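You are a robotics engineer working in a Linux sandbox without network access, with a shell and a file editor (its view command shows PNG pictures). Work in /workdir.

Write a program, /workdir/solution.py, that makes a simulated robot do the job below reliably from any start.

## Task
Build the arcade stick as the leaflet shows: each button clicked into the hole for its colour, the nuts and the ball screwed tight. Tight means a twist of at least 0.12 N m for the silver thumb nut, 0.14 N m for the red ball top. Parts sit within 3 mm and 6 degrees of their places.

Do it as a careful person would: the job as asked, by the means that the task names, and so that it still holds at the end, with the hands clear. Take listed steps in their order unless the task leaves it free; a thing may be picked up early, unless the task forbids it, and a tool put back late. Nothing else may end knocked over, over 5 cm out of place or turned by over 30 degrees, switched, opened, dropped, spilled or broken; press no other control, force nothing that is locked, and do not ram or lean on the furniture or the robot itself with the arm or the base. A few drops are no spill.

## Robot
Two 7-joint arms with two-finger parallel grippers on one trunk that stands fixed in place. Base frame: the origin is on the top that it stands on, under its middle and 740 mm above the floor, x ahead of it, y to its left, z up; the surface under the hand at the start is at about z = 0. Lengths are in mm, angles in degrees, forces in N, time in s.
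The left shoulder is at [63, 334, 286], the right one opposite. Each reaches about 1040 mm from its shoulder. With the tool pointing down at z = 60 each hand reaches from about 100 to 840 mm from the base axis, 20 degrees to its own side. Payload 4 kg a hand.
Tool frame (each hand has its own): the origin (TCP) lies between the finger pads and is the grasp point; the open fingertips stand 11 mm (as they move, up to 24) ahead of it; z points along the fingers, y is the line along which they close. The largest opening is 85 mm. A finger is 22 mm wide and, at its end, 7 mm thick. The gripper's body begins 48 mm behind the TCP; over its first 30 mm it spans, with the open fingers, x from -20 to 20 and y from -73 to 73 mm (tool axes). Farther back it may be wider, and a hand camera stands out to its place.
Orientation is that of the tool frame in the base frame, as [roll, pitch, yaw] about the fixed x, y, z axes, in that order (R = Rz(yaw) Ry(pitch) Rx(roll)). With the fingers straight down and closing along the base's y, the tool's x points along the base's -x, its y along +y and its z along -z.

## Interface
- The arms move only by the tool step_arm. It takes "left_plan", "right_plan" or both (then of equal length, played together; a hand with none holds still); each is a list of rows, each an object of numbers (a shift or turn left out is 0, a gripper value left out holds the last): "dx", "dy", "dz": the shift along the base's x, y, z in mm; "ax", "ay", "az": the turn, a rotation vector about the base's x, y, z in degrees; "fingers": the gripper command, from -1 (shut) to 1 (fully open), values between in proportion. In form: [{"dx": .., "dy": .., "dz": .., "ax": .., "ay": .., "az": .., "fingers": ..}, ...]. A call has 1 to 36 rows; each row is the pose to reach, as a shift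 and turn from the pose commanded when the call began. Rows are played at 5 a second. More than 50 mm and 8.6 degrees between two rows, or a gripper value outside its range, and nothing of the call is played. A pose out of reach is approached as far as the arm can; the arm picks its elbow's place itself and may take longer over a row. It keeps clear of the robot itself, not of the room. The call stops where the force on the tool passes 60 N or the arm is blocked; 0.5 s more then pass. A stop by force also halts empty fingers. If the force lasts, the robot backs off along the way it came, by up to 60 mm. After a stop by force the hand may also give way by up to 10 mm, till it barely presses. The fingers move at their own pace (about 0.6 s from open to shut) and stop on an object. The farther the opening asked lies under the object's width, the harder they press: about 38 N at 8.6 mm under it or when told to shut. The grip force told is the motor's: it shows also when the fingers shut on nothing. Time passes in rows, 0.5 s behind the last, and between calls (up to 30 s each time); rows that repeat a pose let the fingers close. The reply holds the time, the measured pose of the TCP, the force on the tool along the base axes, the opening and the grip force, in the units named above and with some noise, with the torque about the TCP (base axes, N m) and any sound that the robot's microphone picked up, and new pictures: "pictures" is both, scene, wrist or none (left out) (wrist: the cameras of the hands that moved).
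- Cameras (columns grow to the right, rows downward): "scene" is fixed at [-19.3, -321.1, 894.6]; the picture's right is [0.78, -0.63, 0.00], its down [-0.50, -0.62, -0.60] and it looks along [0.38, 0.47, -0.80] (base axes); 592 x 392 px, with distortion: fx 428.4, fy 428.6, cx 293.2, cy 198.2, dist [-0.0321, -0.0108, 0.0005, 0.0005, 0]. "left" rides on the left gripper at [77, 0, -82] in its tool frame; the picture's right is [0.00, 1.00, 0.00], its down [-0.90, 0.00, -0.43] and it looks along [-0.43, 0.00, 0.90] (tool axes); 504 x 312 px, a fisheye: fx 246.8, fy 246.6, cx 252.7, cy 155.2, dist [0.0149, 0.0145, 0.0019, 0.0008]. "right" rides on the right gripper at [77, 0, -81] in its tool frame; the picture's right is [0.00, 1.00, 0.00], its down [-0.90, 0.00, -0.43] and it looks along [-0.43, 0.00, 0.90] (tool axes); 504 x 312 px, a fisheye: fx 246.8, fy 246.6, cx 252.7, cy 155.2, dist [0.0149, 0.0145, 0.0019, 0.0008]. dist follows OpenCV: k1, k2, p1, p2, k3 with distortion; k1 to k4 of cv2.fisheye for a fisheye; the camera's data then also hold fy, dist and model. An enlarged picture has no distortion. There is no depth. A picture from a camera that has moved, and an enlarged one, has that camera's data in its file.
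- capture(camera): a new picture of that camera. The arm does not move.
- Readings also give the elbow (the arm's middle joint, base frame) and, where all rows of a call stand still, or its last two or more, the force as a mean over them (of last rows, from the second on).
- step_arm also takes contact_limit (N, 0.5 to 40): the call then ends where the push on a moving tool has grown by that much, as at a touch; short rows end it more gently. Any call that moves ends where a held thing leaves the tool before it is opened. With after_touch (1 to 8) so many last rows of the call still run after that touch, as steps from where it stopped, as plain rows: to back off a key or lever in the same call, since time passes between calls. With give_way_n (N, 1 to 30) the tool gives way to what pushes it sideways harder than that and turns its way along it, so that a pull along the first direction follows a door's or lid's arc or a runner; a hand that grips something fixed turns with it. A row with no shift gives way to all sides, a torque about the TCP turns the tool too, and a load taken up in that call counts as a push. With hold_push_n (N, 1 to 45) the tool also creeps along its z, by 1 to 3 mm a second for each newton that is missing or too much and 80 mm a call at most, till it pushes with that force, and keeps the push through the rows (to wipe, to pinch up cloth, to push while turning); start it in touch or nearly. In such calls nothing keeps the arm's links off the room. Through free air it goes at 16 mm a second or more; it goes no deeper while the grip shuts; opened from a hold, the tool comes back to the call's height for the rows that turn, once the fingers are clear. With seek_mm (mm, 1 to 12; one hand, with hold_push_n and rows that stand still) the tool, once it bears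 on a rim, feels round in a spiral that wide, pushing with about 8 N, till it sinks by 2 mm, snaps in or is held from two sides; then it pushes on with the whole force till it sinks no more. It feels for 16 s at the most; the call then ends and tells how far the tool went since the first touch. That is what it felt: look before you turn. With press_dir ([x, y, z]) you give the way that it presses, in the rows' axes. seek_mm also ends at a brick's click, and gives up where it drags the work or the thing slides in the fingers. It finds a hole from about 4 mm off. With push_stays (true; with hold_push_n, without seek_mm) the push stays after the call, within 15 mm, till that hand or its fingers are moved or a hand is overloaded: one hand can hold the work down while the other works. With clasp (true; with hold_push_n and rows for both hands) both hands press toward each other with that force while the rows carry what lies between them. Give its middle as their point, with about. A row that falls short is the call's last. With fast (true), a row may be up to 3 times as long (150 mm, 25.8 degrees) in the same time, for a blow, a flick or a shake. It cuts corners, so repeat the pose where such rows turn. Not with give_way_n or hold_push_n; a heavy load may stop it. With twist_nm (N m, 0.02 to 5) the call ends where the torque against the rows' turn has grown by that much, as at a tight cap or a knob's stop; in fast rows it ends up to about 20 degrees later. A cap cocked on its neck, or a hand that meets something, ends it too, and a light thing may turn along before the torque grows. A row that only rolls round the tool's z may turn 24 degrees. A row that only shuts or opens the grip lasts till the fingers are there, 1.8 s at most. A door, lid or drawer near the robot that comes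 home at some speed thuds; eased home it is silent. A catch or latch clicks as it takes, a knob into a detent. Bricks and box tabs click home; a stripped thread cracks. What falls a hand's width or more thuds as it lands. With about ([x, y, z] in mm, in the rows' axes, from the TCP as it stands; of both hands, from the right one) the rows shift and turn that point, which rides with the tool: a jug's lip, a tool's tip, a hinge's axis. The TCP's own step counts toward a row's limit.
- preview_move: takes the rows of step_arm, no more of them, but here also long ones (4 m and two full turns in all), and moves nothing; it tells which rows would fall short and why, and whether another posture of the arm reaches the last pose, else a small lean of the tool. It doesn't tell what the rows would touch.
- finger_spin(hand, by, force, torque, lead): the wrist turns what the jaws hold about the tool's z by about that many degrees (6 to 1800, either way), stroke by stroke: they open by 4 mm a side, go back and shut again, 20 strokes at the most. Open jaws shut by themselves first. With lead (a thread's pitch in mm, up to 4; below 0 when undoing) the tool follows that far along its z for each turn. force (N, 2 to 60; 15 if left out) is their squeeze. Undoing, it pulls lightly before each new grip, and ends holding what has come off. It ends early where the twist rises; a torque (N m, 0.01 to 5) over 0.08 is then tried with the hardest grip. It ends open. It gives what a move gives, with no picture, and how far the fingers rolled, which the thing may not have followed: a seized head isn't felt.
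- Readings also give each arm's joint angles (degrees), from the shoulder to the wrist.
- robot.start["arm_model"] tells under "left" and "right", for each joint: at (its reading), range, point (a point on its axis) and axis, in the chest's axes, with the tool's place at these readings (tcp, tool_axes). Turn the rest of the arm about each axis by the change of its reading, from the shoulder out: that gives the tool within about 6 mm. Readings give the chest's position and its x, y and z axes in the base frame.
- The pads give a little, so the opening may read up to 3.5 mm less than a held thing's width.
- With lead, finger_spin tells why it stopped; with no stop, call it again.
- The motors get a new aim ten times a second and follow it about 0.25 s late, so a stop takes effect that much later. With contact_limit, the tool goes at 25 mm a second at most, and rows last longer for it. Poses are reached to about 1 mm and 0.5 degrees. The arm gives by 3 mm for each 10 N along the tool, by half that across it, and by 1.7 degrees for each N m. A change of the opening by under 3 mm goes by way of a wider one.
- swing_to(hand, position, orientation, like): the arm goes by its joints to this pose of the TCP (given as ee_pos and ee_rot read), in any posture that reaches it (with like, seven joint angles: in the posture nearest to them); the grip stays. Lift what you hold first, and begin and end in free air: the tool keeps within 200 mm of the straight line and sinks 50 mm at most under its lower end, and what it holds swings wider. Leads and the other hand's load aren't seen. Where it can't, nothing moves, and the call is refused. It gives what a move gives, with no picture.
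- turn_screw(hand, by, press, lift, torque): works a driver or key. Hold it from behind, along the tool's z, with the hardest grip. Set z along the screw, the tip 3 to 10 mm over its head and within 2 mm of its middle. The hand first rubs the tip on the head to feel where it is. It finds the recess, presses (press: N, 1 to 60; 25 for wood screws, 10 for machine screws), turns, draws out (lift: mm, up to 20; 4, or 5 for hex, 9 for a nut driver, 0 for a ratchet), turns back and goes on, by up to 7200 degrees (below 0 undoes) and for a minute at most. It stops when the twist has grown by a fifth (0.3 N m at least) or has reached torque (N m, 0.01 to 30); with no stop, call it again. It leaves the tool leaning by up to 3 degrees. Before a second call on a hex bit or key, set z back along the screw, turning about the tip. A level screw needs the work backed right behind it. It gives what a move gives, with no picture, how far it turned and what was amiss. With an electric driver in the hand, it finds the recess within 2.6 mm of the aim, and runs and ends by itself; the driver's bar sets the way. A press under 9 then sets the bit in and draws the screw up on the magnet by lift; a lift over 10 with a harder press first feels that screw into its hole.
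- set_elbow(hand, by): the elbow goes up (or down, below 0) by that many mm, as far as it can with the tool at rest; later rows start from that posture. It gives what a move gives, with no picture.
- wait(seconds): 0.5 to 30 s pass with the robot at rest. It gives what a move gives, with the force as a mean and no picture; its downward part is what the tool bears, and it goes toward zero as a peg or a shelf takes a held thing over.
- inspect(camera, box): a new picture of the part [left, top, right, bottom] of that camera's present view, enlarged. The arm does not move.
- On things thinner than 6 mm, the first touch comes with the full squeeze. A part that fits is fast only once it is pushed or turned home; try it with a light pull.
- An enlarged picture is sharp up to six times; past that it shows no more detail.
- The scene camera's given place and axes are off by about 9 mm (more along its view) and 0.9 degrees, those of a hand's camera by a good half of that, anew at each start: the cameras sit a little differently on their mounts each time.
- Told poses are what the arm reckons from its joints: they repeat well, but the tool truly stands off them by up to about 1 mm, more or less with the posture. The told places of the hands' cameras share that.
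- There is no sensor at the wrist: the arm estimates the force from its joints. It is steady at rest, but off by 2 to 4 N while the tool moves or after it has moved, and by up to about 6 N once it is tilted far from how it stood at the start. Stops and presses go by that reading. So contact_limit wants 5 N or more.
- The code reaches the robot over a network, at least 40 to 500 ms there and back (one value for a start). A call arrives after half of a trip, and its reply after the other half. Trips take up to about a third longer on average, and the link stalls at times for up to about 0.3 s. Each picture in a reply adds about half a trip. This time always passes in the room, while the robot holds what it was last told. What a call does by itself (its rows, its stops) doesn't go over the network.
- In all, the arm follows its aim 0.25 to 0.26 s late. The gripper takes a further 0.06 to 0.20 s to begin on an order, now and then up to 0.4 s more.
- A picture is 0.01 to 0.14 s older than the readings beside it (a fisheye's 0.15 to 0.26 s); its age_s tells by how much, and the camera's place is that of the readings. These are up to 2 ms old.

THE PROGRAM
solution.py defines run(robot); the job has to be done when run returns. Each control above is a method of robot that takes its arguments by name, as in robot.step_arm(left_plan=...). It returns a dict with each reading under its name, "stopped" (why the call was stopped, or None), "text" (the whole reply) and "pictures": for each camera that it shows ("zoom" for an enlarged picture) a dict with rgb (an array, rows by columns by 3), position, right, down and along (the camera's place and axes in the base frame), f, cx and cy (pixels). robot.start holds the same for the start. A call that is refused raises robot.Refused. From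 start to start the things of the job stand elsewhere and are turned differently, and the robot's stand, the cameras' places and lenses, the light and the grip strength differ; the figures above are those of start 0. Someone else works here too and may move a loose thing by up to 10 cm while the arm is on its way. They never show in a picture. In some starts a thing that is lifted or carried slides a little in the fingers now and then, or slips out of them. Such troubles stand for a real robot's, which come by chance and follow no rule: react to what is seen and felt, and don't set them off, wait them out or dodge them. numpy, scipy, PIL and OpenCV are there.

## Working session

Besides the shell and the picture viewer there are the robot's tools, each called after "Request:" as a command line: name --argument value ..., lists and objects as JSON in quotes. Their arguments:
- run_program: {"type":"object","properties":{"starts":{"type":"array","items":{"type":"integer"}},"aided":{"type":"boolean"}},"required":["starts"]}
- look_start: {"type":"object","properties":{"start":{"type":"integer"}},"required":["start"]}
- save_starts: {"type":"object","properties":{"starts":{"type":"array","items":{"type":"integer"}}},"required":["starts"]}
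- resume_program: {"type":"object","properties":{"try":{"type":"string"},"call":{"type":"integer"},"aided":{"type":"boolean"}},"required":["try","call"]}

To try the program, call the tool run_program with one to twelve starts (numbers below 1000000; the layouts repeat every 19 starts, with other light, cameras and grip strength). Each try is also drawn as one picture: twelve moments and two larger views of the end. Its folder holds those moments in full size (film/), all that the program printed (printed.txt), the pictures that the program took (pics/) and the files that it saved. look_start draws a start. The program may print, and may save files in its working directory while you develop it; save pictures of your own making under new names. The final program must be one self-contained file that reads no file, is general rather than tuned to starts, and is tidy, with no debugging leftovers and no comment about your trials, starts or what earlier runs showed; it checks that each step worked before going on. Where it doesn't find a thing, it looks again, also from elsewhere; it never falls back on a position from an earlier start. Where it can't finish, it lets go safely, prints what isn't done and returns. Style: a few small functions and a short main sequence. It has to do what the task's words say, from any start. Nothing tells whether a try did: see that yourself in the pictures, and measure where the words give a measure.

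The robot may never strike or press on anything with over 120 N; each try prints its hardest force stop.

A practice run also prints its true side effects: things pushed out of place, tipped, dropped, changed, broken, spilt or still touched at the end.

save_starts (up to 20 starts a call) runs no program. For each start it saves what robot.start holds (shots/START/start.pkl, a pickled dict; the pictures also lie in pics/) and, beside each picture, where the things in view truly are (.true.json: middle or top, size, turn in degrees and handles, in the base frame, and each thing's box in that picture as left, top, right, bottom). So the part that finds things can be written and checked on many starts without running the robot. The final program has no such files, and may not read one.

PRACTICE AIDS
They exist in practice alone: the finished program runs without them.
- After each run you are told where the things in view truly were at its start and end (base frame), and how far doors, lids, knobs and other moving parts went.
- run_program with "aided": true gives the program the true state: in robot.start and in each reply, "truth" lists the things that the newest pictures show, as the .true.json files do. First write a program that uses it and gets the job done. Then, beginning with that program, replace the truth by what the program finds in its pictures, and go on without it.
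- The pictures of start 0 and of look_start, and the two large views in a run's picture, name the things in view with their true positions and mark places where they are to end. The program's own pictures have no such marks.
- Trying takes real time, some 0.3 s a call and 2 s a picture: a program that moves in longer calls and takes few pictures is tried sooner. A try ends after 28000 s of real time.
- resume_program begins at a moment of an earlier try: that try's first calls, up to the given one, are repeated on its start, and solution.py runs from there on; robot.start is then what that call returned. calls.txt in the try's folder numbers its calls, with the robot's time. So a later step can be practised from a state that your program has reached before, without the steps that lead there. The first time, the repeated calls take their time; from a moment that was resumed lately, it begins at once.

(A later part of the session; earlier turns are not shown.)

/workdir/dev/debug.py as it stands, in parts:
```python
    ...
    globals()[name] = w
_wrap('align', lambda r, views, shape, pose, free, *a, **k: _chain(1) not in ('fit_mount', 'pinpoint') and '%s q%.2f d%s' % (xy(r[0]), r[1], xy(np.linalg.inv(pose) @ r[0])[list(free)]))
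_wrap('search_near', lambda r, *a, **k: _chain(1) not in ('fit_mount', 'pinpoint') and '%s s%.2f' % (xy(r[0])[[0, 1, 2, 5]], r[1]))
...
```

```bash
cd /workdir && cat dev/s3_kit.py dev/s4_table.py dev/s9_main.py
```

```text
# ---------------------------------------------------------------- the kit
# Places are given in the frame of the panel's top face, with the lever towards -x.

LEVER = (-80, -8)
STUDS = [(x, y) for x in (-111, 111) for y in (-71, 71)]
HOLES = {"black": [(x, 62) for x in (-60, -20, 20, 60)],
         "red": [(-20, 6), (-20, -35)], "yellow": [(20, 18), (20, -23)],
         "green": [(60, 18), (60, -23)], "blue": [(100, 12), (100, -29)]}
BORES = ([(*hole, 12 if colour == "black" else 15) for colour in HOLES for hole in HOLES[colour]]
         + [(*LEVER, 12)])
PANEL_ON_RAILS, PANEL_ON_CASE, PANEL_THICKNESS = 18.0, 52.0, 4.0


def sides(x, y, z, half_x, half_y, contrast, count=16):
    """The four straight sides of a level rectangle."""
    return [moved(frame((x, y, z), (0, 0, yaw)),
                  np.array([[t, -half, 0, 1, 0, 0, contrast] for t in np.linspace(10 - run, run - 10, count)]))
            for yaw, run, half in ((0, half_x, half_y), (90, half_y, half_x),
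                                   (180, half_x, half_y), (270, half_y, half_x))]


def near_rims(eye, bores):
    """The rims of the holes on the eye's side, where their walls do not show."""
    rims = [rim((x, y, 0), radius - 0.1, 1) for x, y, radius in bores]
    return [ring[np.cross(ring[:, 3:6], UP)[:, :2] @ unit(eye[:2] - bore[:2]) > -0.1] for ring, bore in zip(rims, bores)]


def panel_shape(eye):
    return np.vstack(near_rims(eye, BORES))


def case_shape(eye):
    studs = [flanks(eye, x, y, 2.5, -0.5, 8.5, -1, 8) for x, y in STUDS]
    return np.vstack(studs + [flanks(eye, *LEVER, 4.5, 7, 29), flanks(eye, *LEVER, 2.9, 35, 40)])


def case_outline(eye):
    rims = sides(0, 0, -PANEL_THICKNESS, 125, 85, 0)
    return np.vstack(rims + sides(40, -5, -43.7, 65, 42, 0) + sides(*LEVER, -13, 31, 31, 0))


def drawings():
    """Rough top views of the panel and the case on the table, for searching."""
    x, y = np.meshgrid(np.arange(-132, 133, 4), np.arange(-92, 93, 4))
    plate = (abs(x) < 125) & (abs(y) < 85)
    panel, case = np.empty((2, *x.shape, 3), np.float32)
    panel[:], case[:] = (0.55, 0.5, 0.45), (0.7, 0.6, 0.52)
    panel[plate], case[plate] = 0.9, 0.42
    panel[(abs(x + 3) < 94) & (abs(y + 70) < 3)] = (0.85, 0.55, 0.55)
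    for hole_x, hole_y, radius in BORES:
        panel[np.hypot(x - hole_x, y - hole_y) < radius] = 0.45
    case[(abs(x - 36) < 59) & (abs(y + 4) < 38)] = (0.42, 0.68, 0.52)
    case[(abs(x - LEVER[0]) < 30) & (abs(y - LEVER[1]) < 30)] = 0.62
    return panel, case


Kind = namedtuple("Kind", [
    "name", "shape", "colour", "seats",
    "ring",     # radius and height of its clearest edge
    "par",      # the support that its shape has in a fair picture
    "feet",     # heights at which its foot may stand: on the table or on the holder
    "tilts",    # the tilts at which it may come to rest after a fall
    "height",
    "width",    # where it is gripped
    "tips",     # height of the fingertips over its foot
    "entry",    # height of its foot over the panel where it first meets its seat,
    "rest",     # where it is let go,
    "home",     # and where it is to end
    "thread"])  # its pitch and the torque to tighten it with (N m), or None
Part = namedtuple("Part", "kind point")


def button(colour):
    bore, seen_as, par = (12, "grey", 0.68) if colour == "black" else (15, colour, 0.83)
    shape = turned_shape([(bore - 4.4, 0, 8.4), (bore - 0.3, 11.6, 24), (bore + 1.5, 24, 27), (bore - 3.2, 28, 33)])
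    return Kind(f"{colour} button", shape, seen_as, HOLES[colour], ring=(bore + 1.5, 26.7), par=par, feet=(0,),
                tilts=(80, 180), height=34, width=2 * bore + 3, tips=20, entry=0, rest=-16, home=-24, thread=None)


NUT = Kind("thumb nut", turned_shape([(7, 0, 3), (9.8, 3, 13)], 2.75), "grey", STUDS, ring=(9.8, 13), par=0.86,
           feet=(0,), tilts=(44, 90, 180), height=13, width=19.6, tips=2, entry=11.5, rest=4.5, home=0,
           thread=(0.8, 0.22))
BUTTONS = [button(colour) for colour in HOLES]
SLEEVE = Kind("sleeve", turned_shape([(7, 0, 42)], 5), "grey", [LEVER], ring=(6, 42), par=0.78, feet=(0, 6),
              tilts=(90,), height=42, width=14, tips=20, entry=42, rest=-12, home=-12, thread=None)
DISC = Kind("dust disc", turned_shape([(19, 0, 2)], 7.5), "grey", [LEVER], ring=(19, 2), par=0.76, feet=(0, 14),
            tilts=(), height=2, width=38, tips=-5, entry=42, rest=7, home=0, thread=None)
BALL = Kind("ball top", ball_shape(17.5, 15.5), "red", [LEVER], ring=(18, 15.5), par=0.9, feet=(0, 6),
            tilts=(), height=33, width=35, tips=5.5, entry=42, rest=38, home=32, thread=(1.0, 0.26))
KINDS = [NUT, *BUTTONS, SLEEVE, DISC, BALL]


def fitted_shape(kind):
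    """The shape of what shows of a part above the panel, in the frame of its seat."""
    def shape(eye):
        outline = posed(kind.shape, frame(kind.home * UP))(eye)
        return outline[outline[:, 2] > -0.1]
    return shape


def lie_of(kind, tilt):
    """The pose of a part that rests on the table with its middle over the origin and its top tilted towards -x."""
    pose = frame(turn=(0, -tilt, 0)) @ frame(-kind.height / 2 * UP)
    return raised(pose, -posed(kind.shape, pose)(np.array([0, 500, -50]))[:, 2].min())


def top_shape(fitted):
    """The shape of the seated panel with these parts in it: its edges, and the holes that are still open."""
    holes = [bore for bore in BORES if all(gap(bore, part.point) > 1 for part in fitted)]
    return lambda eye: np.vstack(sides(0, 0, 0, 125, 85, -1, 50) + near_rims(eye, holes))

# ---------------------------------------------------------------- finding parts

CELL, TALL = 1.5, 1000.0
CELLS = np.stack(np.meshgrid(np.arange(-160, 800, CELL), np.arange(-460, 640, CELL), [0.0]), -1)[:, :, 0]
HUES = {"red": 3, "wood": 50, "yellow": 86, "green": 150, "blue": -135}


def white_of(views):
    """The colour of the brightest things in the views that are not overexposed."""
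    colours = np.vstack([view.image.reshape(-1, 3)[::7] for view in views])
    colours = colours[colours.max(1) < 0.98]
    return np.median(colours[colours.min(1) > np.percentile(colours.min(1), 90)], 0)


def tints_of(colours):
    """The logarithms of red over green and of green over blue, along the first axis; nought for white."""
    return np.moveaxis(-2 * np.diff(np.log(colours + 0.02)), -1, 0)


def colour_of(views, kind, pose, pale):
    """The colour of a part at this pose, told by its hue. Spots that are dark, or as pale as this, are grey."""
    radius, height = kind.ring
    spots = apply(pose, [circle(up * height * UP, out * radius) for out, up in ((0.8, 1), (0.55, 0.6))])
    seen = np.vstack([sample(view.image, view.pixels(spots)) / view.camera.white for view in views]).reshape(-1, 3)
    seen = seen[seen.min(1) < 1]
    tints = tints_of(seen)
    tinted = np.hypot(*tints) * np.clip(4 * seen.max(1) - 0.6, 0, 1) > pale
    hues = np.abs(wrap(bearing(tints)[tinted, None] - list(HUES.values()))).argmin(1)
    votes = np.bincount(hues, minlength=len(HUES)) * [2, 1, 2, 2, 2]
    return list(HUES)[votes.argmax()] if votes.max() > (~tinted).sum() else "grey"


def ring_fit(view, radius, height):
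    """How well a level ring fits the picture over each cell, give or take a cell."""
    span = int(radius / CELL) + 2
    x, y = np.meshgrid(*[CELL * np.arange(-span, span + 1)] * 2)
    weight = np.exp(-((np.hypot(x, y) - radius) / CELL) ** 2)
    field = np.nan_to_num(edge_field(sample(view.image, view.pixels(CELLS + height * UP)), 1))
    fit = sum(cv2.filter2D(field[..., i], -1, weight * wave(2 * np.arctan2(y, x)))
              for i, wave in enumerate((np.cos, np.sin)))
    return cv2.dilate(fit / weight.sum(), np.ones((3, 3)))


def rings(views, radius, height, least=0.45):
    """The cells over which at least two views show this ring, the clearest first."""
    fits = np.sort([ring_fit(view, radius, height) for view in views], 0)
    fit = cv2.GaussianBlur(fits[-2:].mean(0), (0, 0), 1)
    peaks = (fit == cv2.dilate(fit, np.ones((7, 7)))) & (fit > least)
    return CELLS[peaks][np.argsort(-fit[peaks])]


def likeness(views, kind, point):
    """How well the views of a place, but for the worst few, agree with the kind's shape: up to 1."""
    pose = frame(point)
    scores = np.array([view.support(moved(pose, outline_in(view, kind.shape, pose)), grid(2, 1), 1) for view in views])
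    scores = scores[np.isfinite(scores).all(1)] / kind.par
    if len(scores) < 2:
        return 0.0
    scores = np.minimum(scores[np.argsort(scores.max(1))[len(scores) // 3:]], 1)
    return 0.7 * scores.max(1).mean() + 0.3 * scores.mean(0).max()


def sightings(views, kinds):
    """Everything in the views that looks like a part of these kinds, with its likeness."""
    places, found = {}, []
    for kind in kinds:
        for foot in kind.feet:
            ring = kind.ring[0], kind.ring[1] + foot
            if ring not in places:
                places[ring] = rings(views, *ring)
            found += [(likeness(views, kind, point), Part(kind, point)) for point in places[ring] + foot * UP
                      if colour_of(views, kind, frame(point), 0.22) == kind.colour]
    return sorted([pair for pair in found if pair[0] > 0.68], key=lambda pair: -pair[0])


def share_out(found, wanted):
    """The sightings that best make up the wanted kinds; each spot holds one part at most."""
    spots, choices = [], {}
    for score, part in found:
        spot = next((i for i, point in enumerate(spots) if gap(point, part.point) < 22), len(spots))
        spots += [part.point] * (spot == len(spots))
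        choices.setdefault((part.kind.name, spot), (score, part))
    table = [[choices.get((kind.name, spot), (0, None)) for spot in range(len(spots))] for kind in wanted]
    scores = np.reshape([score for line in table for score, _ in line], (len(wanted), len(spots)))
    return [table[i][j][1] for i, j in zip(*linear_sum_assignment(scores, maximize=True)) if scores[i, j]]


def pinpoint(views, kind, points):
    """The exact place of a part that close views show near one of the points, and its likeness there."""
    pose = max((search_near(views, kind.shape, frame(point), grid(8, 1), 0.8) for point in points),
               key=lambda match: match[1])[0]
    pose, quality = align(views, kind.shape, pose, (0, 1), (2, 1, 0.7))
    support = search_near(views, kind.shape, pose, grid(0.5, 0.5), 0.8)[1] / kind.par
    alike = colour_of(views, kind, pose, 0.4) == kind.colour
    return pose[:3, 3], support * min(1, 0.5 + quality) * alike


def identify(view, part):
    """The part that a close view shows where this one was thought to be, or None."""
    kinds = [kind for kind in KINDS if kind.colour == part.kind.colour]
    matches = [pinpoint([view], kind, [part.point if kind is part.kind else (*part.point[:2], kind.feet[-1])])
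               for kind in kinds]
    best = int(np.argmax([score + 0.1 * (kind is part.kind) for kind, (_, score) in zip(kinds, matches)]))
    return Part(kinds[best], matches[best][0]) if matches[best][1] > 0.78 else None


def find_lie(views, kind, point):
    """How a part of this kind rests near a point, going by the views: its likeness, its tilt and its pose."""
    lies = []
    for tilt in (0, *kind.tilts):
        shape, yaws = posed(kind.shape, lie_of(kind, tilt)), range(0, 360, 12 if tilt % 180 else 360)
        place = search_near(views, shape, frame(point), grid(16, 2), 1.5, yaws)[0]
        place = align(views, shape, place, FLAT, (2, 1, 0.7))[0]
        support = search_near(views, shape, place, grid(0.5, 0.5), 0.8)[1] / kind.par
        pose = place @ lie_of(kind, tilt)
        lies.append((support * (colour_of(views, kind, pose, 0.3) == kind.colour), tilt, pose))
    return max(lies, key=lambda lie: lie[0] * (1.25 if lie[1] == 180 else 1))    # undersides have fainter edges


def relief_of(view):
    """For each cell the lowest height at which the view shows bare wood behind it, so free air."""
    warm, yellow = tints_of(cv2.GaussianBlur(view.image, (0, 0), 0.8) / view.camera.white)
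    wood = (warm > 0.12) & (0.4 * warm < yellow) & (yellow < 1.6 * warm)
    wood = cv2.morphologyEx(wood.astype(np.float32), cv2.MORPH_OPEN, np.ones((7, 7)))
    relief = np.full(CELLS.shape[:2], TALL, np.float32)
    for height in (300, 250, 200, 160, 130, 100, 80, 60, 45, 30, 15, 0):
        relief[sample(wood, view.pixels(CELLS + height * UP)) > 0.9] = height
    return relief

# ---------------------------------------------------------------- the job

def free_hands(bench):
    """Lifts the hand at work clear, and stands what it still holds on the table."""
    for hand in bench.hands:
        if not hand.parked:
            hand.rise()
            if len(hand.load) and hand.grasp:
                put_down(bench, hand, [hand])
            hand.release(OPEN)


def persist(bench, step, *arguments, attempts=8):
    """Carries out a step, starting it afresh after each setback."""
    for attempt in range(attempts):
        try:
            if attempt:
                free_hands(bench)
            return step(bench, *arguments, attempt)
        except Setback as setback:
            print(f"Trying again: {setback}")
            reason = str(setback)
    raise Unfinished(reason)


def build(bench):
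    for hand in sorted(bench.hands, key=lambda hand: abs(hand.point[1])):
        bench.stand_ready(hand)
    persist(bench, mount_panel, attempts=4)
    bench.done.append("panel")
    for kind in KINDS:
        for seat in sorted(bench.seats(kind), key=lambda seat: len(hands_for(bench, kind, apply(bench.case, seat)))):
            persist(bench, fit, Part(kind, seat))
        for part in bench.fitted:
            if part.kind is kind and kind.thread:
                persist(bench, tighten, part, attempts=3)
        bench.done.append(kind.name)


def run(robot):
    bench = Bench(robot)
    try:
        build(bench)
        print("The arcade stick is built.")
    except (Unfinished, Setback) as trouble:
        left = [name for name in ["panel"] + [kind.name for kind in KINDS] if name not in bench.done]
        print(f"Stopped: {trouble}. Not done: {', '.join(left)}.")
    try:
        free_hands(bench)
        for hand in bench.hands:
            if not hand.parked:
                bench.stand_ready(hand)
    except Setback as trouble:
        print(f"The hands could not be taken clear: {trouble}.")
```

```bash
cd /workdir && cat dev/s1_geometry.py dev/s2_view.py dev/s7_panel.py; cat dev/lg.sh; cat dev/mk.sh; cat dev/lib.py
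```

```text
"""Builds the arcade stick as its leaflet shows. Lengths are in mm, angles in degrees."""
from collections import namedtuple
from itertools import permutations, product
from types import SimpleNamespace

import cv2
import numpy as np
from scipy.ndimage import gaussian_filter1d
from scipy.optimize import least_squares, linear_sum_assignment
from scipy.spatial.transform import Rotation

UP = np.array([0.0, 0.0, 1.0])


class Setback(Exception):
    """A step went wrong, and may be tried again."""


class NoWay(Setback):
    """The arm has no way to a pose."""


class Unfinished(Exception):
    """The job cannot be carried on."""


# ---------------------------------------------------------------- geometry

def frame(shift=(0, 0, 0), turn=(0, 0, 0)):
    """The 4 x 4 pose with this shift and rotation vector."""
    pose = np.eye(4)
    pose[:3, :3] = Rotation.from_rotvec(turn, degrees=True).as_matrix()
    pose[:3, 3] = shift
    return pose


def apply(pose, points):
    return np.asarray(points, float) @ pose[:3, :3].T + pose[:3, 3]


def turn_of(pose):
    return Rotation.from_matrix(pose[:3, :3]).as_rotvec(degrees=True)


def bearing(vector):
    return np.degrees(np.arctan2(vector[1], vector[0]))


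def towards(angle):
    return np.array([np.cos(np.radians(angle)), np.sin(np.radians(angle)), 0.0])


def wrap(angle):
    return (angle + 180) % 360 - 180


def unit(vectors):
    return vectors / (np.linalg.norm(vectors, axis=-1, keepdims=True) + 1e-9)


def gap(a, b):
    """Distance in the plane of the table."""
    return float(np.hypot(a[0] - b[0], a[1] - b[1]))


def spread(points, distance):
    """The points in their order, but for those within this distance of one that is kept."""
    kept = []
    for point in points:
        if all(gap(point, other) > distance for other in kept):
            kept.append(point)
    return kept


def grid(reach, step):
    x, y = np.meshgrid(*[np.arange(-reach, reach + step / 2, step)] * 2)
    return np.c_[x.ravel(), y.ravel(), np.zeros(x.size)]


def tool_pose(point, heading, lean=0):
    """Fingers down, the hand camera looking towards the heading; a lean takes the wrist back."""
    return frame(point, (0, 0, heading)) @ frame(turn=(0, 180 - lean, 0))


def raised(pose, by):
    return frame(by * UP) @ pose


def heading_of(pose):
    return bearing(pose[:3, 1]) - 90


# An outline has one row for each point: its place, its tangent (the outside lies to
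# the right), and +1 or -1 where the outside is known to be the brighter or darker side.

def rim(centre, radius, contrast=0, count=32):
    angles = np.linspace(0, 2 * np.pi, count, endpoint=False)
    out = np.c_[np.cos(angles), np.sin(angles), np.zeros(count)]
    return np.c_[np.add(centre, radius * out), np.cross(UP, out), np.full(count, contrast)]


def circle(centre, radius):
    return rim(centre, radius)[:, :3]


def flanks(eye, x, y, radius, low, high, contrast=0, count=6):
    """The two sides of an upright cylinder as seen from the eye."""
    axis = np.c_[np.full(count, x), np.full(count, y), np.linspace(low, high, count)]
    right = unit(np.cross([x - eye[0], y - eye[1], 0], UP))
    return np.vstack([np.c_[axis + side * radius * right, np.tile(side * UP, (count, 1)),
                            np.full(count, contrast)] for side in (1, -1)])


def moved(pose, outline):
    return np.c_[apply(pose, outline[:, :3]), outline[:, 3:6] @ pose[:3, :3].T, outline[:, 6]]


def posed(shape, pose):
    """A shape gives the outline that an eye sees. This is the same shape, put at a pose."""
    return lambda eye: moved(pose, shape(apply(np.linalg.inv(pose), eye)))


def turned_shape(stack, bore=0.0):
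    """The shape of a stack of upright cylinders (radius, low, high)."""
    def shape(eye):
        outline = np.vstack([rim((0, 0, z), radius) for radius, *ends in stack for z in ends]
                            + [flanks(eye, 0, 0, radius, low + 1, high - 1, 0, int(high - low) // 3)
                               for radius, low, high in stack])
        ray = eye - outline[:, :3]
        nearest = -(outline[:, :2] * ray[:, :2]).sum(1) / (ray[:, :2] ** 2).sum(1)
        seen = np.abs((outline[:, 3:6] * unit(ray)).sum(1)) < 0.85
        for radius, *ends in stack:
            first, last = np.sort([np.maximum((z - outline[:, 2]) / ray[:, 2], 0) for z in ends], 0)
            passes = outline[:, :2] + np.clip(nearest, first, last)[:, None] * ray[:, :2]
            seen &= (last == first) | (np.linalg.norm(passes, axis=1) > radius - 0.1)
        return np.vstack([outline[seen], rim((0, 0, stack[-1][2] * (eye[2] > 0)), bore, -1, 16 if bore else 0)])
    return shape


def ball_shape(radius, height):
    def shape(eye):
        sight = eye - height * UP
        share = radius / np.linalg.norm(sight)
        facing = frame(height * UP, Rotation.align_vectors(sight, UP)[0].as_rotvec(degrees=True))
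        return moved(facing, rim(share * radius * UP, radius * np.sqrt(1 - share ** 2), 0, 48))
    return shape


# ---------------------------------------------------------------- pictures

class View:
    """An enlarged picture with the fingers and their load blanked out.

    The camera holds what is known of it: how it sits on its mount, and the colour it gives to white.
    """

    def __init__(self, picture, camera, blanks):
        self.camera, self.told = camera, frame(picture["position"])
        self.told[:3, :3] = Rotation.from_matrix(np.c_[picture["right"], picture["down"], picture["along"]]).as_matrix()
        self.focal, self.middle = picture["f"], np.array([picture["cx"], picture["cy"]])
        self.image = cv2.GaussianBlur(np.sqrt(picture["rgb"].astype(np.float32) / 255), (0, 0), 0.8)
        self.fields = {}
        for corners in blanks:
            pixels = np.clip(self.pixels(corners), -5000, 5000).astype(np.int32)
            cv2.fillConvexPoly(self.image, cv2.convexHull(pixels), (np.nan,) * 3)

    @property
    def pose(self):
        return self.told @ self.camera.mount

    @property
    def eye(self):
        return self.pose[:3, 3]

    def pixels(self, points):
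        local = (points - self.eye) @ self.pose[:3, :3]
        return self.middle + self.focal * local[..., :2] / np.maximum(local[..., 2:], 1e-3)

    def support(self, outline, shifts, grain):
        """How well the picture's edges follow the outline at each shift (up to 1); NaN out of sight."""
        if len(shifts) > 400:
            return np.concatenate([self.support(outline, some, grain) for some in np.array_split(shifts, 2)])
        distance = np.linalg.norm(outline[:, :3].mean(0) + shifts.mean(0) - self.eye)
        blur = max(1, round(grain * self.focal / distance))
        if blur not in self.fields:
            self.fields[blur] = edge_field(self.image, blur)
        points = shifts[:, None] + outline[:, :3]
        start = self.pixels(points)
        x, y = np.moveaxis(unit(self.pixels(points + outline[:, 3:6]) - start), 2, 0)
        fit = (sample(self.fields[blur], start) * np.dstack([y * y - x * x, -2 * x * y])).sum(2)
        seen = np.isfinite(fit).mean(1)
        return np.where(seen > 0.6, np.nan_to_num(fit).mean(1) / np.maximum(seen, 0.9), np.nan)

    def edges(self, outline, reach):
        """For each outline point: the best edge within reach, its normal, and whether it is clear."""
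        start = self.pixels(outline[:, :3])
        along = unit(self.pixels(outline[:, :3] + 0.1 * outline[:, 3:6]) - start)
        normal = np.c_[-along[:, 1], along[:, 0]]
        span = max(2.5, reach * self.focal / np.linalg.norm(outline[:, :3].mean(0) - self.eye))
        steps = np.arange(-int(2 * span) - 1, int(2 * span) + 2) / 2
        profile = sample(self.image, start[:, None] + steps[:, None] * normal[:, None])
        slope = gaussian_filter1d(profile, 1.0, axis=1, order=1, mode="nearest")
        contrast = outline[:, 6:]
        power = np.where(contrast != 0, contrast * slope.sum(2), np.abs(slope).sum(2))
        seen = np.isfinite(power).all(1)
        power = np.nan_to_num(power)
        best = (power * (1 - 0.5 * (steps / span) ** 2))[:, 1:-1].argmax(1) + 1
        before, peak, after = (power[np.arange(len(best)), best + i] for i in (-1, 0, 1))
        between = np.clip(0.5 * (before - after) / np.minimum(before - 2 * peak + after, -1e-9), -1, 1)
        found = start + (steps[best] + between / 2)[:, None] * normal
        return found, normal, seen & (peak > 0.012) & (np.abs(between) < 1), seen


def sample(image, pixels):
    pixels = pixels.astype(np.float32)
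    return cv2.remap(image, pixels[..., 0], pixels[..., 1], cv2.INTER_LINEAR,
                     borderMode=cv2.BORDER_CONSTANT, borderValue=(np.nan,) * 4)


def edge_field(image, blur):
    """At each pixel the edge's normal, at twice its angle: of length 1 where the edge is clear."""
    image = cv2.GaussianBlur(image, (0, 0), 0.6 * blur)
    dx, dy = (cv2.Sobel(image, cv2.CV_32F, i, 1 - i, scale=blur / 8) for i in (1, 0))
    field = np.dstack([(dx * dx - dy * dy).sum(2), (2 * dx * dy).sum(2)])
    return field / ((dx * dx + dy * dy).sum(2, keepdims=True) + 0.012 ** 2)


def outline_in(view, shape, pose):
    return shape(apply(np.linalg.inv(pose), view.eye))


FLAT, FREE = (0, 1, 5), (0, 1, 2, 3, 4, 5)


def align(views, shape, pose, free, reaches):
    """Fits a shape's pose to the pictures' edges along the free axes.

    Returns the pose and the share of the outline in sight that lies on edges.
    """
    for reach in reaches:
        start, matches, total = pose, [], 0
        for view in views:
            outline = outline_in(view, shape, pose)
            found, normal, clear, seen = view.edges(moved(pose, outline), reach)
            matches.append((view, outline[clear, :3], found[clear], normal[clear]))
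            total += seen.sum()

        def update(change):
            step = np.zeros(6)
            step[list(free)] = change
            return start @ frame(step[:3], step[3:])

        def misses(change):
            trial = update(change)
            return np.concatenate([((view.pixels(apply(trial, points)) - found) * normal).sum(1)
                                   for view, points, found, normal in matches] + [0.05 * change])

        change = least_squares(misses, np.zeros(len(free)), loss="cauchy", f_scale=max(1, reach)).x
        pose, error = update(change), np.abs(misses(change)[:-len(change)])
    near = max(1.2, 0.5 * views[0].focal / np.linalg.norm(pose[:3, 3] - views[0].eye))
    return pose, (error < near).sum() / max(total, 30)


def search_near(views, shape, pose, shifts, grain, yaws=(0,)):
    """The best of these shifts and turns of a shape's pose, and its support."""
    best = (pose, -1.0)
    for yaw in yaws:
        turned = pose @ frame(turn=(0, 0, yaw))
        scores = np.array([view.support(moved(turned, outline_in(view, shape, turned)), shifts, grain)
                           for view in views])
        score = np.nansum(scores, 0) / np.maximum(np.isfinite(scores).sum(0), 1)
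        if score.max() > best[1]:
            best = (frame(shifts[score.argmax()]) @ turned, score.max())
    return best


def search_plate(view, drawing, height):
    """Where the drawing of a flat thing (4 mm a pixel) best matches the picture, and how well."""
    def features(image):
        greenness = image[..., 1] - (image[..., 0] + image[..., 2]) / 2
        return cv2.GaussianBlur(np.dstack([image.mean(2), 4 * greenness]).astype(np.float32), (0, 0), 0.8)

    centre = view.eye + view.pose[:3, 2] * (view.eye[2] - height) / -view.pose[2, 2]
    u, v = np.meshgrid(*[np.arange(-480, 480, 4.0)] * 2)
    picture, pattern, best = features(view.image), features(drawing), (None, -1.0)
    for yaw in range(0, 360, 4):
        plane = frame(centre, (0, 0, yaw))
        flat = sample(picture, view.pixels(apply(plane, np.dstack([u, v, 0 * u]))))
        flat = np.where(np.isnan(flat), np.nanmean(picture, (0, 1)) + 0.01 * np.sin(u, dtype=np.float32)[..., None], flat)
        _, score, _, corner = cv2.minMaxLoc(cv2.matchTemplate(flat, pattern, cv2.TM_CCOEFF_NORMED))
        if score > best[1]:
            x, y = 4 * np.array(corner) + 2 * np.array(drawing.shape[1::-1]) - 482
            best = (plane @ frame((x, y, 0)), score)
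    return best


def fit_mount(views, shape, pose):
    """Finds how a camera sits on its mount from its views of one flat thing. Returns as align does."""
    camera, points = views[0].camera, shape(1000 * UP)[:, :3]
    guesses = [search_near([view], shape, pose, grid(26, 2), 2, range(-6, 7, 2))[0] for view in views]

    def update(change):
        camera.mount = frame(change[:3], change[3:6])
        return pose @ frame((*change[6:8], 0), change[8] * UP)

    def misses(change):
        places = apply(update(change), points)
        return np.concatenate([(view.pixels(places) - pixels).ravel()
                               for view, pixels in zip(views, seen)] + [change[:3], 6 * change[3:6]])

    for free in ((0, 1, 2, 5), FREE):
        seen = [view.pixels(apply(align([view], shape, guess, free, (2, 1, 1))[0], points))
                for view, guess in zip(views, guesses)]
        guesses = [update(least_squares(misses, np.zeros(9)).x)] * len(views)
    return align(views, shape, guesses[0], FLAT, (1, 1))

# ---------------------------------------------------------------- the case and the panel

SURVEY = {"right": [(480, -20, -90), (270, -20, -90), (250, 50, 180), (250, -130, 180), (330, -170, 90), (520, -170, 90)],
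          "left": [(250, 130, 180), (260, -40, 180), (270, 60, 90), (480, 60, 90), (470, 300, 90), (260, 300, 90)]}


def survey(bench, attempt):
    """Looks over the whole table with each hand in turn, from other places at each attempt."""
    views = []
    for hand in sorted(bench.hands[::-1], key=lambda hand: hand.parked):
        bench.call_up(hand)
        bench.stand_ready(hand)
        for x, y, heading in SURVEY[hand.name]:
            hand.swing(tool_pose((x + 25 * (attempt % 3), y, 370), heading + 10 * (attempt % 2)))
            views.append(hand.enlarge((0, -25), 130))
        hand.camera.white = white_of(views[-len(SURVEY[hand.name]):])
    return views


def find_plates(bench, views):
    """Finds roughly where the panel and the case lie."""
    found = [max((search_plate(view, drawing, height) for view in views), key=lambda match: match[1])
             for drawing, height in zip(drawings(), (PANEL_ON_RAILS, 20))]
    if min(score for _, score in found) < 0.6:
        raise Setback("the panel or the case is not to be seen")
    bench.panel, bench.case = found[0][0], raised(found[1][0], PANEL_ON_CASE - 20)


def calibrate(bench, hand):
    """Finds how the hand's camera sits on its mount, and exactly where the panel is."""
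    stations = [(-60, 200, -105), (60, 140, -35), (-50, 200, 35), (60, 150, 105)]
    panel, quality = fit_mount(bench.views_round(hand, bench.panel[:3, 3], stations, 130), panel_shape, bench.panel)
    if quality < 0.8 or np.linalg.norm(turn_of(hand.camera.mount)) > 3:
        hand.camera.mount = np.eye(4)
        raise Setback("the panel does not look as it should")
    bench.panel = panel


def measure_case(bench, hand):
    """Finds exactly where the case is. The rough search may have had it half a turn round its board."""
    views = bench.views_round(hand, apply(bench.case, (20, 0, 0)), [(0, 200, -70), (0, 180, 30)], 160)
    guesses = bench.case, bench.case @ frame((80, -10, 0), 180 * UP)
    case = max((search_near(views, case_outline, guess, grid(24, 3), 3, range(-9, 10, 2)) for guess in guesses),
               key=lambda match: match[1])[0]
    case, outline_quality = align(views, case_outline, case, FLAT, (4, 3, 2, 1))
    case, stud_quality = align(views, case_shape, case, FLAT, (1.5, 1, 1))
    if min(outline_quality, stud_quality) < 0.45:
        raise Setback("the case does not look as it should")
    bench.case = case


def panel_grasp(bench, hand):
    """The best grasp through two wide holes clear of the rails, in the panel's frame, and the holes' distance."""
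    clash, options = bench.clash(), []
    holes = [np.array([x, y, 0.0]) for x, y, radius in BORES if radius == 15 and x < 75]
    for (a, b), lean in product(permutations(holes, 2), (0, -8, 8)):
        span = gap(a, b)
        grasp = tool_pose((a + b) / 2 - 9 * UP, bearing(b - a) + 90, lean) @ frame(-tip_reach(span - 22) * UP)
        ends = bench.panel @ grasp, bench.case @ grasp
        if span < 90 and all(map(hand.attains, ends)):
            cost = (gap(grasp[:3, 3], (0, 0)) + 0.3 * gap((grasp @ CAMERA_IN_TOOL)[:3, 3], (20, 0))
                    + max(55 - span, 0) + 3 * abs(lean) + 0.1 * abs(hand.wrist(ends[0]) - hand.wrist(ends[1]))
                    + sum(clash(apply(raised(end, 12), hull(span - 7))) for end in ends))
            options.append((cost, grasp, span))
    if not options:
        raise Unfinished("the panel is out of reach")
    return min(options, key=lambda option: option[0])[1:]


def panel_in_sight(hand, guess, free):
    """The pose of the panel right under the hand."""
    view = hand.look([*apply(hand.pose, (25, 0, 0))[:2], guess[2, 3]], 85, at_load=True)
    pose, quality = align([view], panel_shape, guess, free, (4, 3, 2, 1, 1))
    if quality < 0.6:
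        raise Setback("the panel is not where it was")
    return pose


def pick_panel(bench, hand):
    """Lifts the panel. Returns its pose in the tool's frame and the opening that lets go of it."""
    grasp, span = panel_grasp(bench, hand)
    bench.travel(hand, hand.over(bench.panel @ grasp))
    hand.descend(raised(bench.panel @ grasp, 45), opening=span - 7)
    bench.panel = panel_in_sight(hand, bench.panel, FLAT)
    hand.descend(raised(bench.panel @ grasp, 12))
    hand.descend(bench.panel @ grasp, step=4)
    hand.grip(0)
    if not 17 < span - hand.opening < 34:
        hand.release(span - 7)
        raise Setback("the fingers missed the panel's holes")
    held = np.linalg.inv(hand.pose) @ bench.panel
    hand.load = apply(held, np.vstack(sides(0, 0, -PANEL_THICKNESS, 130, 90, 0))[:, :3])
    hand.rise()
    return held, span - 7


def lies_on(panel, case):
    off = np.linalg.inv(case) @ panel
    return np.linalg.norm(off[:3, 3]) < 2.5 and np.linalg.norm(turn_of(off)) < 1.3


def seat_panel(bench, hand, held):
    """Lowers the held panel over the lever and the studs; returns whether it came to lie flat."""
    bench.travel(hand, hand.over(bench.case @ np.linalg.inv(held)))
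    for aside in ((0, 0), (0.7, 0), (-0.7, 0), (0, 0.7), (0, -0.7)):
        for height in (24, 17):
            held = np.linalg.inv(hand.pose) @ panel_in_sight(hand, hand.pose @ held, FREE)
            goal = frame((*aside, 0)) @ bench.case @ np.linalg.inv(held)
            if hand.point[2] > goal[2, 3] + 60:
                hand.move(raised(goal, 55), step=20)
            hand.descend(raised(goal, height))
        hand.move(raised(goal, -3), step=2, contact_limit=10)
        panel = panel_in_sight(hand, hand.pose @ held, FREE)
        if lies_on(panel, bench.case):
            return True
        held = np.linalg.inv(hand.pose) @ panel
        hand.move(raised(hand.aim, 22), step=5)
    return False


def mount_panel(bench, attempt):
    """Steps 1 and 2 of the leaflet. Takes stock of the loose parts on the way."""
    views = survey(bench, attempt)
    find_plates(bench, views)
    bench.take_relief(views, bench.panel)
    hand = min(bench.hands, key=lambda hand: gap(hand.shoulder, bench.panel[:3, 3]))
    calibrate(bench, hand)
    measure_case(bench, hand)
    held, opening = pick_panel(bench, hand)
    rails = bench.panel
    if not seat_panel(bench, hand, held):
        hand.rise()
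        bench.travel(hand, hand.over(rails @ np.linalg.inv(held)))
        hand.move(raised(rails @ np.linalg.inv(held), -3), step=5, contact_limit=10)
        hand.release(opening)
        raise Setback("the panel does not go onto the studs")
    hand.release(opening)
    hand.rise(OPEN)
    bench.panel = bench.case
    check_panel(bench, hand)
    calibrate(bench, next(other for other in bench.hands if other is not hand))
    bench.take_relief(views, rails)
    bench.take_stock(views, rails)


def check_panel(bench, hand):
    """Measures the seated panel anew from where the hand is, and searches for it if it has been moved."""
    shape, view = top_shape(bench.fitted), hand.look(apply(bench.case, (10, 0, 0)), 130)
    pose, quality = align([view], shape, bench.case, FLAT, (3, 2, 1, 1))
    if quality < 0.5:
        views = bench.views_round(hand, bench.case[:3, 3], [(0, 250, -50), (0, 250, 50)], 230)
        pose = search_near(views, shape, bench.case, grid(111, 3), 3, range(-30, 31, 3))[0]
        pose, quality = align(views, shape, pose, FLAT, (4, 3, 2, 1, 1))
        if quality > 0.6:
            bench.case = bench.panel = pose
        raise Setback("the case is not where it was")
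    bench.case = bench.panel = pose

#!/bin/bash
# usage: lg.sh run from to [grep pattern]   (call numbers)
f=$(ls -d /workdir/runs/$1* | head -1)/log.txt
awk -v a=$2 -v b=$3 '/^#[0-9]+/{n=substr($1,2)+0} n>=a&&n<=b' $f | sed -E "s/, /,/g; s/; the commanded pose[^{]*//; s/<fit_one//; s/<mount_panel//; s/<pick<pick/<pick/; s/ +/ /g; s/ e \[[^]]*\] j3 [-0-9]+//; s/STOP stopped( in row [0-9]+)? \([a-z ]+\):/STOP/; s/the force on the tool changed by as much as was asked/touch/; s/ 0\. 0\. / /g" | grep -E "${4:-.}" | cut -c1-${W:-200}
#!/bin/bash
cd /workdir; cat dev/s[0-9]_*.py dev/debug.py "$@" > solution.py; python3 -m py_compile solution.py
import glob, pickle, sys
for f in sorted(glob.glob('/workdir/dev/s[0-9]_*.py')): exec(compile(open(f).read(), f, 'exec'))
np.set_printoptions(suppress=True,linewidth=200,precision=2)
def load(n,f='shots.pkl'): return pickle.load(open(sorted(glob.glob('/workdir/runs/%s*'%n))[0]+'/'+f,'rb'))
def draw(view,shape,pose,im=None,col=(0,255,255)):
    im=np.ascontiguousarray(view.rgb[:,:,::-1]) if im is None else im
    for u,v in view.pixels(moved(pose,outline_in(view,shape,pose))[:,:3]):
        if 0<=u<im.shape[1] and 0<=v<im.shape[0]: im[int(round(min(v,im.shape[0]-1))),int(round(min(u,im.shape[1]-1)))]=col
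    return im
def mont(ims,cols,sz=504,out='/workdir/tmp/a.png'):
    ims=[cv2.resize(x,(sz,int(sz*x.shape[0]/x.shape[1])),interpolation=cv2.INTER_AREA) for x in ims]
    while len(ims)%cols: ims.append(np.zeros_like(ims[0]))
    cv2.imwrite(out,np.vstack([np.hstack(ims[k:k+cols]) for k in range(0,len(ims),cols)]))
def xy(p): return np.r_[p[:3,3],turn_of(p)]
_load=load
def load(n):
    S=_load(n)
    for p in S:
        if 'jpg' in p: p['rgb']=cv2.imdecode(p.pop('jpg'),1)
    return S
def cam(m=None,w=None): return SimpleNamespace(mount=np.eye(4) if m is None else m,white=np.ones(3,np.float32) if w is None else w)
def V(p,c=None):
    v=View(p,c or cam(p['mount'],p.get('white')),p['blanks'] if 'blanks' in p else [apply(p['tool'],f) for f in finger_corners(p['opening'])]); v.rgb=p['rgb']; v.tool=p['tool']; return v
import json,time
def truth(k):
    T=[]
    for f in glob.glob(f'/workdir/shots/{k%19}/pics/*.true.json'):
        for t in json.load(open(f))['things']:
            if not any(t['name']==u['name'] and t['centre']==u['centre'] for u in T): T.append(t)
    return T
```

```bash
cd /workdir && sed -i "s/not in ('fit_mount', 'pinpoint')/not in ('fit_mount', 'pinpoint', 'find_lie')/g" dev/debug.py && for r in 024_start57; do grep -E "^(==|!!|    STRAYS|    find_lie|    pick_fallen|    STOCK)" runs/$r*/log.txt | cut -c1-170 | sed 's/ +/ /g'; done
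```

```text
    STOCK 19 thu(488,390,0) thu(419,137,0) thu(438,65,0) thu(444,252,0) bla(413,192,0) bla(465,125,0) bla(221,-20,0) bla(111,204,0) red(342,-23,0) red(105,-22,0) yel(519,
== PICK thumb nut [488.  390.5   0. ] left 0
!! SETBACK confirm<pick<pick the thumb nut is not where it was
== LOST the thumb nut is not where it was
== PICK thumb nut [419. 137.   0.] left 0
== DROP thumb nut [419. 137.   0.] 32
    STOCK 18 thu(438,65,0) thu(444,252,0) bla(413,192,0) bla(465,125,0) bla(221,-20,0) bla(111,204,0) red(342,-23,0) red(105,-22,0) yel(519,-184,0) yel(158,-95,0) gre(408
    find_lie stand_up<recover thumb nut s0.83 tilt 180 at [366.73 105.93   6.5 ] hd 5
!! SETBACK descend<pick_fallen<stand_up the left hand met something on its way down
    STOCK 18 thu(438,65,0) thu(444,252,0) bla(413,192,0) bla(465,125,0) bla(221,-20,0) bla(111,204,0) red(342,-23,0) red(105,-22,0) yel(519,-184,0) yel(158,-95,0) gre(408
    find_lie stand_up<recover thumb nut s0.81 tilt 180 at [366.78 105.62   6.5 ] hd 2
!! SETBACK descend<pick_fallen<stand_up the left hand met something on its way down
    STOCK 18 thu(438,65,0) thu(444,252,0) bla(413,192,0) bla(465,125,0) bla(221,-20,0) bla(111,204,0) red(342,-23,0) red(105,-22,0) yel(519,-184,0) yel(158,-95,0) gre(408
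    find_lie stand_up<recover thumb nut s0.83 tilt 180 at [366.42 105.6    6.5 ] hd 10
!! SETBACK descend<pick_fallen<stand_up the left hand met something on its way down
== LOST the left hand met something on its way down
== PICK thumb nut [438.5  65.    0. ] left 0
== DROP thumb nut [438.5  65.    0. ] 48
    STOCK 17 thu(444,252,0) bla(413,192,0) bla(465,125,0) bla(221,-20,0) bla(111,204,0) red(342,-23,0) red(105,-22,0) yel(519,-184,0) yel(158,-95,0) gre(408,-1,0) gre(365
    find_lie stand_up<recover thumb nut s1.04 tilt 0 at [451.6   95.26   6.5 ] hd 9
== REGAINED 30.69999999999999
== PICK black button [413.  192.5   0. ] left 0
== DROP black button [413.  192.5   0. ] 54
    STOCK 17 thu(444,252,0) bla(465,125,0) bla(221,-20,0) bla(111,204,0) red(342,-23,0) red(105,-22,0) yel(519,-184,0) yel(158,-95,0) gre(408,-1,0) gre(365,-100,0) blu(28
    find_lie stand_up<recover black button s0.68 tilt 180 at [457.34 147.05  16.  ] hd -1
    STRAYS black button [[460.0, 152.0]]
    find_lie stand_up<recover black button s0.99 tilt 180 at [457.75 146.83  16.  ] hd 0
    pick_fallen stand_up<recover lean -62 foot [-15.42  -0.47  19.49]
    find_lie stand_up<recover black button s0.48 tilt 0 at [434.23 186.77  17.  ] hd 3
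!! SETBACK stand_up<recover the black button does not stay upright
    STOCK 16 thu(444,252,0) bla(465,125,0) bla(221,-20,0) bla(111,204,0) red(342,-23,0) red(105,-22,0) yel(519,-184,0) yel(158,-95,0) gre(408,-1,0) gre(365,-100,0) blu(28
    STRAYS black button [[478.0, 23.0], [367.0, 107.0], [528.0, 167.0]]
    find_lie stand_up<recover black button s1.11 tilt 180 at [475.87  14.13  16.  ] hd 0
!! SETBACK seize<pick_fallen<stand_up the fingers did not close on a black button
    STOCK 17 thu(444,252,0) bla(465,125,0) bla(221,-20,0) bla(111,204,0) red(342,-23,0) red(105,-22,0) yel(519,-184,0) yel(158,-95,0) gre(408,-1,0) gre(365,-100,0) blu(28
    find_lie stand_up<recover black button s1.14 tilt 180 at [478.59   9.78  16.  ] hd 0
!! SETBACK seize<pick_fallen<stand_up the fingers did not close on a black button
== LOST the fingers did not close on a black button
== PICK black button [465.5 125.    0. ] left 0
!! SETBACK confirm<pick<pick the black button is not where it was
== LOST the black button is not where it was
== PICK red button [342.5 -23.5   0. ] left 0
== DROP red button [342.5 -23.5   0. ] 75
    STOCK 14 thu(444,252,0) bla(221,-20,0) bla(111,204,0) red(105,-22,0) yel(519,-184,0) yel(158,-95,0) gre(408,-1,0) gre(365,-100,0) blu(281,-35,0) blu(111,77,0) sle(246
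    STRAYS red button []
!! SETBACK  still missed
!! SETBACK  still missed
!! SETBACK  still missed
== LOST still missed
== PICK yellow button [ 519.5 -184.     0. ] left 0
== DROP yellow button [ 519.5 -184.     0. ] 79
    STOCK 14 thu(444,252,0) bla(221,-20,0) bla(111,204,0) red(105,-22,0) yel(158,-95,0) gre(408,-1,0) gre(365,-100,0) blu(281,-35,0) blu(111,77,0) sle(246,-98,0) dus(464,
    find_lie stand_up<recover yellow button s0.56 tilt 180 at [ 595.55 -182.22   16.  ] hd 0
    STRAYS yellow button []
!! SETBACK  still missed
!! SETBACK  still missed
!! SETBACK  still missed
== LOST still missed
== PICK green button [408.5  -1.    0. ] right 0
== DROP green button [408.5  -1.    0. ] 85
    STOCK 12 thu(444,252,0) bla(221,-20,0) bla(111,204,0) red(105,-22,0) yel(158,-95,0) gre(365,-100,0) blu(281,-35,0) blu(111,77,0) sle(246,-98,0) dus(464,-71,14) bal(46
    STRAYS green button []
!! SETBACK  still missed
!! SETBACK  still missed
!! SETBACK  still missed
== LOST still missed
== PICK sleeve [246.5 -98.5   0. ] right 0
== DROP sleeve [246.5 -98.5   0. ] 91
    STOCK 11 thu(444,252,0) bla(221,-20,0) bla(111,204,0) red(105,-22,0) yel(158,-95,0) gre(365,-100,0) blu(281,-35,0) blu(111,77,0) dus(464,-71,14) bal(464,-122,6) thu(4
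    STRAYS sleeve [[404.0, -246.0], [426.0, -336.0]]
    find_lie stand_up<recover sleeve s0.43 tilt 0 at [ 420.27 -254.76   21.  ] hd 11
    find_lie stand_up<recover sleeve s0.27 tilt 90 at [ 420.19 -321.49    6.97] hd -86
!! SETBACK  still missed
!! SETBACK  still missed
!! SETBACK  still missed
== LOST still missed
```

```bash
cd /workdir && cat tmp/t32.py tmp/t36.py tmp/t40.py | head -120
```

```text
exec(open('/workdir/dev/lib.py').read())
import re
KN={k.name:k for k in KINDS}
def things(p): return (p['truth']['things'] if isinstance(p['truth'],dict) else p['truth']) or []
def drops(r):
    S=load(r); L=open(glob.glob('/workdir/runs/%s*'%r)[0]+'/log.txt').read().split('\n'); out=[]
    for l in L:
        m=re.match(r'== DROP (.*?) \[(.*?)\] (\d+)',l)
        if m: cur=SimpleNamespace(run=r,kind=KN[m[1]],point=np.array(m[2].split(),float),far=S[int(m[3]):int(m[3])+3],near=S[int(m[3])+3:int(m[3])+5],t=None); out.append(cur)
        m=re.match(r'   TRUTH (.*)',l)
        if m and eval(m[1]):
            t=eval(m[1])[0]; c=[u for u in things(cur.near[-1]) if u['name']==t['name']]
            cur.t=min(c,key=lambda u:gap(u['centre'],t['centre'])) if c else t; cur.t0=t
    return out
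if __name__=='__main__':
    D=[d for r in ('023_start57','023_start61','023_start68','023_start69') for d in drops(r)]
    ims=[]
    for d in D:
        if d.t and d.t['tilt']>5 and d.kind is not DISC:
            print(d.run,d.kind.name,d.t['centre'],d.t['tilt'],d.t['yaw'],d.t['size'],d.t0['centre'])
            for p in d.near[1:]:
                v=V(p); u=v.pixels(np.array(d.t['centre'])).astype(int); h=int(26*v.focal/np.linalg.norm(v.eye-d.t['centre']))
                im=cv2.copyMakeBorder(p['rgb'][:,:,::-1],400,400,400,400,0); u=np.clip(u+400,h,np.array(im.shape[1::-1])-h); ims.append(im[u[1]-h:u[1]+h,u[0]-h:u[0]+h])
    mont(ims,5,300)
__name__='x'; exec(open('/workdir/tmp/t32.py').read())
def bench_of(r):
    L=open(glob.glob('/workdir/runs/%s*'%r)[0]+'/log.txt').read(); b=Bench.__new__(Bench)
    a=np.array(re.search(r'align check_panel\S* \[(.*?)\]',L)[1].split(),float); b.case=b.panel=frame(a[:3],a[3:])
    b.loose=[Part(next(k for k in KINDS if k.name[:3]==n),np.array(eval(p),float)) for n,p in re.findall(r'(\w+)\((.*?)\)',re.search(r'STOCK \d+(.*)',L)[1])]
    b.fitted=[]; b.hands=[SimpleNamespace(shoulder=np.array([60,s*330,286.])) for s in (1,-1)]; b.relief=np.load(glob.glob('/workdir/runs/%s*'%r)[0]+'/relief.npy').astype(np.float32); return b
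if sys.argv[1:]:
  for r in sys.argv[1:]:
    b=bench_of(r)
    for d in drops(r):
        b.loose=[p for p in b.loose if gap(p.point,d.point)>3]
        if d.kind in (DISC,BALL): continue
        t0=time.time(); far=[V(p) for p in d.far]; S=b.strays(far); out=[]
        for s in S:
            sc,tilt,pose=find_lie(far,d.kind,s); c=apply(pose,d.kind.height/2*UP)
            out.append((sc,'%s(%d,%d)%.2f/%d'%('*' if d.t and gap(c,d.t0['centre'])<8 else '',*s[:2],sc,tilt)))
        txt=''
        if d.t:
            near=[V(p) for p in d.near]; s=min(S+[np.array([0,0,0.])],key=lambda s:gap(s,d.t['centre'])); e0=gap(s,d.t['centre'])
            if e0>25: s=np.array([*d.t['centre'][:2],0])+5
            sc,tilt,pose=find_lie(near,d.kind,s*(1,1,0)); txt='T%d e0 %d NEAR %.2f/%d e%.1f'%(d.t['tilt'],e0,sc,tilt,gap(apply(pose,d.kind.height/2*UP),d.t['centre']))
        print(r[-2:],d.kind.name[:6],txt,'|',len(S),' '.join(o for _,o in sorted(out)[::-1][:3]),'%.0fs'%(time.time()-t0),flush=True)
import sys; A=sys.argv[1:]; sys.argv=sys.argv[:1]; exec(open('/workdir/tmp/t36.py').read())
_fl=find_lie; REC=[]
def find_lie(v,k,p):
    r=_fl(v,k,p); REC.append((r[0],r[1],apply(r[2],k.height/2*UP))); return r
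for r in A:
    b=bench_of(r)
    for d in drops(r):
        b.loose=[p for p in b.loose if gap(p.point,d.point)>3]
        if d.kind in (DISC,BALL): continue
        t0=time.time(); far=[V(p) for p in d.far]; REC.clear(); S=b.strays(far,d.kind); t1=time.time()-t0; out=[]
        for s in S[:4]:
            sc,tilt,c=next(x for x in REC if gap(x[2],s)<.01); out.append('%s(%d,%d)%.2f/%d'%('*' if d.t and gap(c,d.t0['centre'])<8 else '',*s[:2],sc,tilt))
        txt=''
        near=[V(p) for p in d.near]
        if d.t:
            sc,tilt,pose=_fl(near,d.kind,np.array([*d.t['centre'][:2],0])+(5,5,0)); txt='T%d NEAR %.2f/%d'%(d.t['tilt'],sc,tilt)
            g=_fl(near,d.kind,np.array([*d.t['centre'][:2],0])+(-28,25,0)); txt+=' ghost %.2f/%d'%g[:2]
        print(r[-2:],d.kind.name[:6],txt,'|',len(S),' '.join(out),'%.0fs'%t1,flush=True)
        if d.t: b.loose.append(Part(d.kind,np.array([*d.t['centre'][:2],0])))
```

```bash
cd /workdir && grep -c "" /dev/null; for f in runs/0*/log.txt; do n=$(grep -nE "SETBACK.*(lost what|shifted)" $f | wc -l); if [ $n -gt 0 ]; then echo $f; awk '/== PICK/{k++} /SETBACK.*(lost what|shifted)/{print "   pick#" k, substr($0,1,140)}' $f | head -8; fi; done; ls runs | tr '\n' ' '
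```

```text
0
runs/022_start57/log.txt
   pick#4 !! SETBACK swing<travel<approach the left hand lost what it held
runs/022_start69/log.txt
   pick#4 !! SETBACK swing<travel<approach the left hand lost what it held
runs/024_start66/log.txt
   pick# !! SETBACK rise<pick_panel<mount_panel the left hand lost what it held
002_start1 003_start0 004_start0 005_start0 006_start0 007_start10 007_start3 007_start9 008_start0 009_start0 010_start0 011_start0 012_start0 013_start0 014_start19 014_start20 014_start21 014_start22 014_start23 014_start24 014_start25 014_start26 014_start27 014_start28 014_start29 014_start30 015_start0 016_start19 016_start20 016_start29 017_start19 017_start20 017_start24 017_start29 018_start19 019_start19 020_start19 021_start38 021_start39 021_start40 021_start41 021_start42 021_start44 021_start45 021_start46 021_start47 021_start48 021_start51 021_start53 022_start57 022_start61 022_start62 022_start66 022_start67 022_start68 022_start69 022_start71 022_start72 022_start73 022_start74 022_start75 023_start57 023_start61 023_start68 023_start69 024_start57 024_start66 024_start71 024_start73 
```

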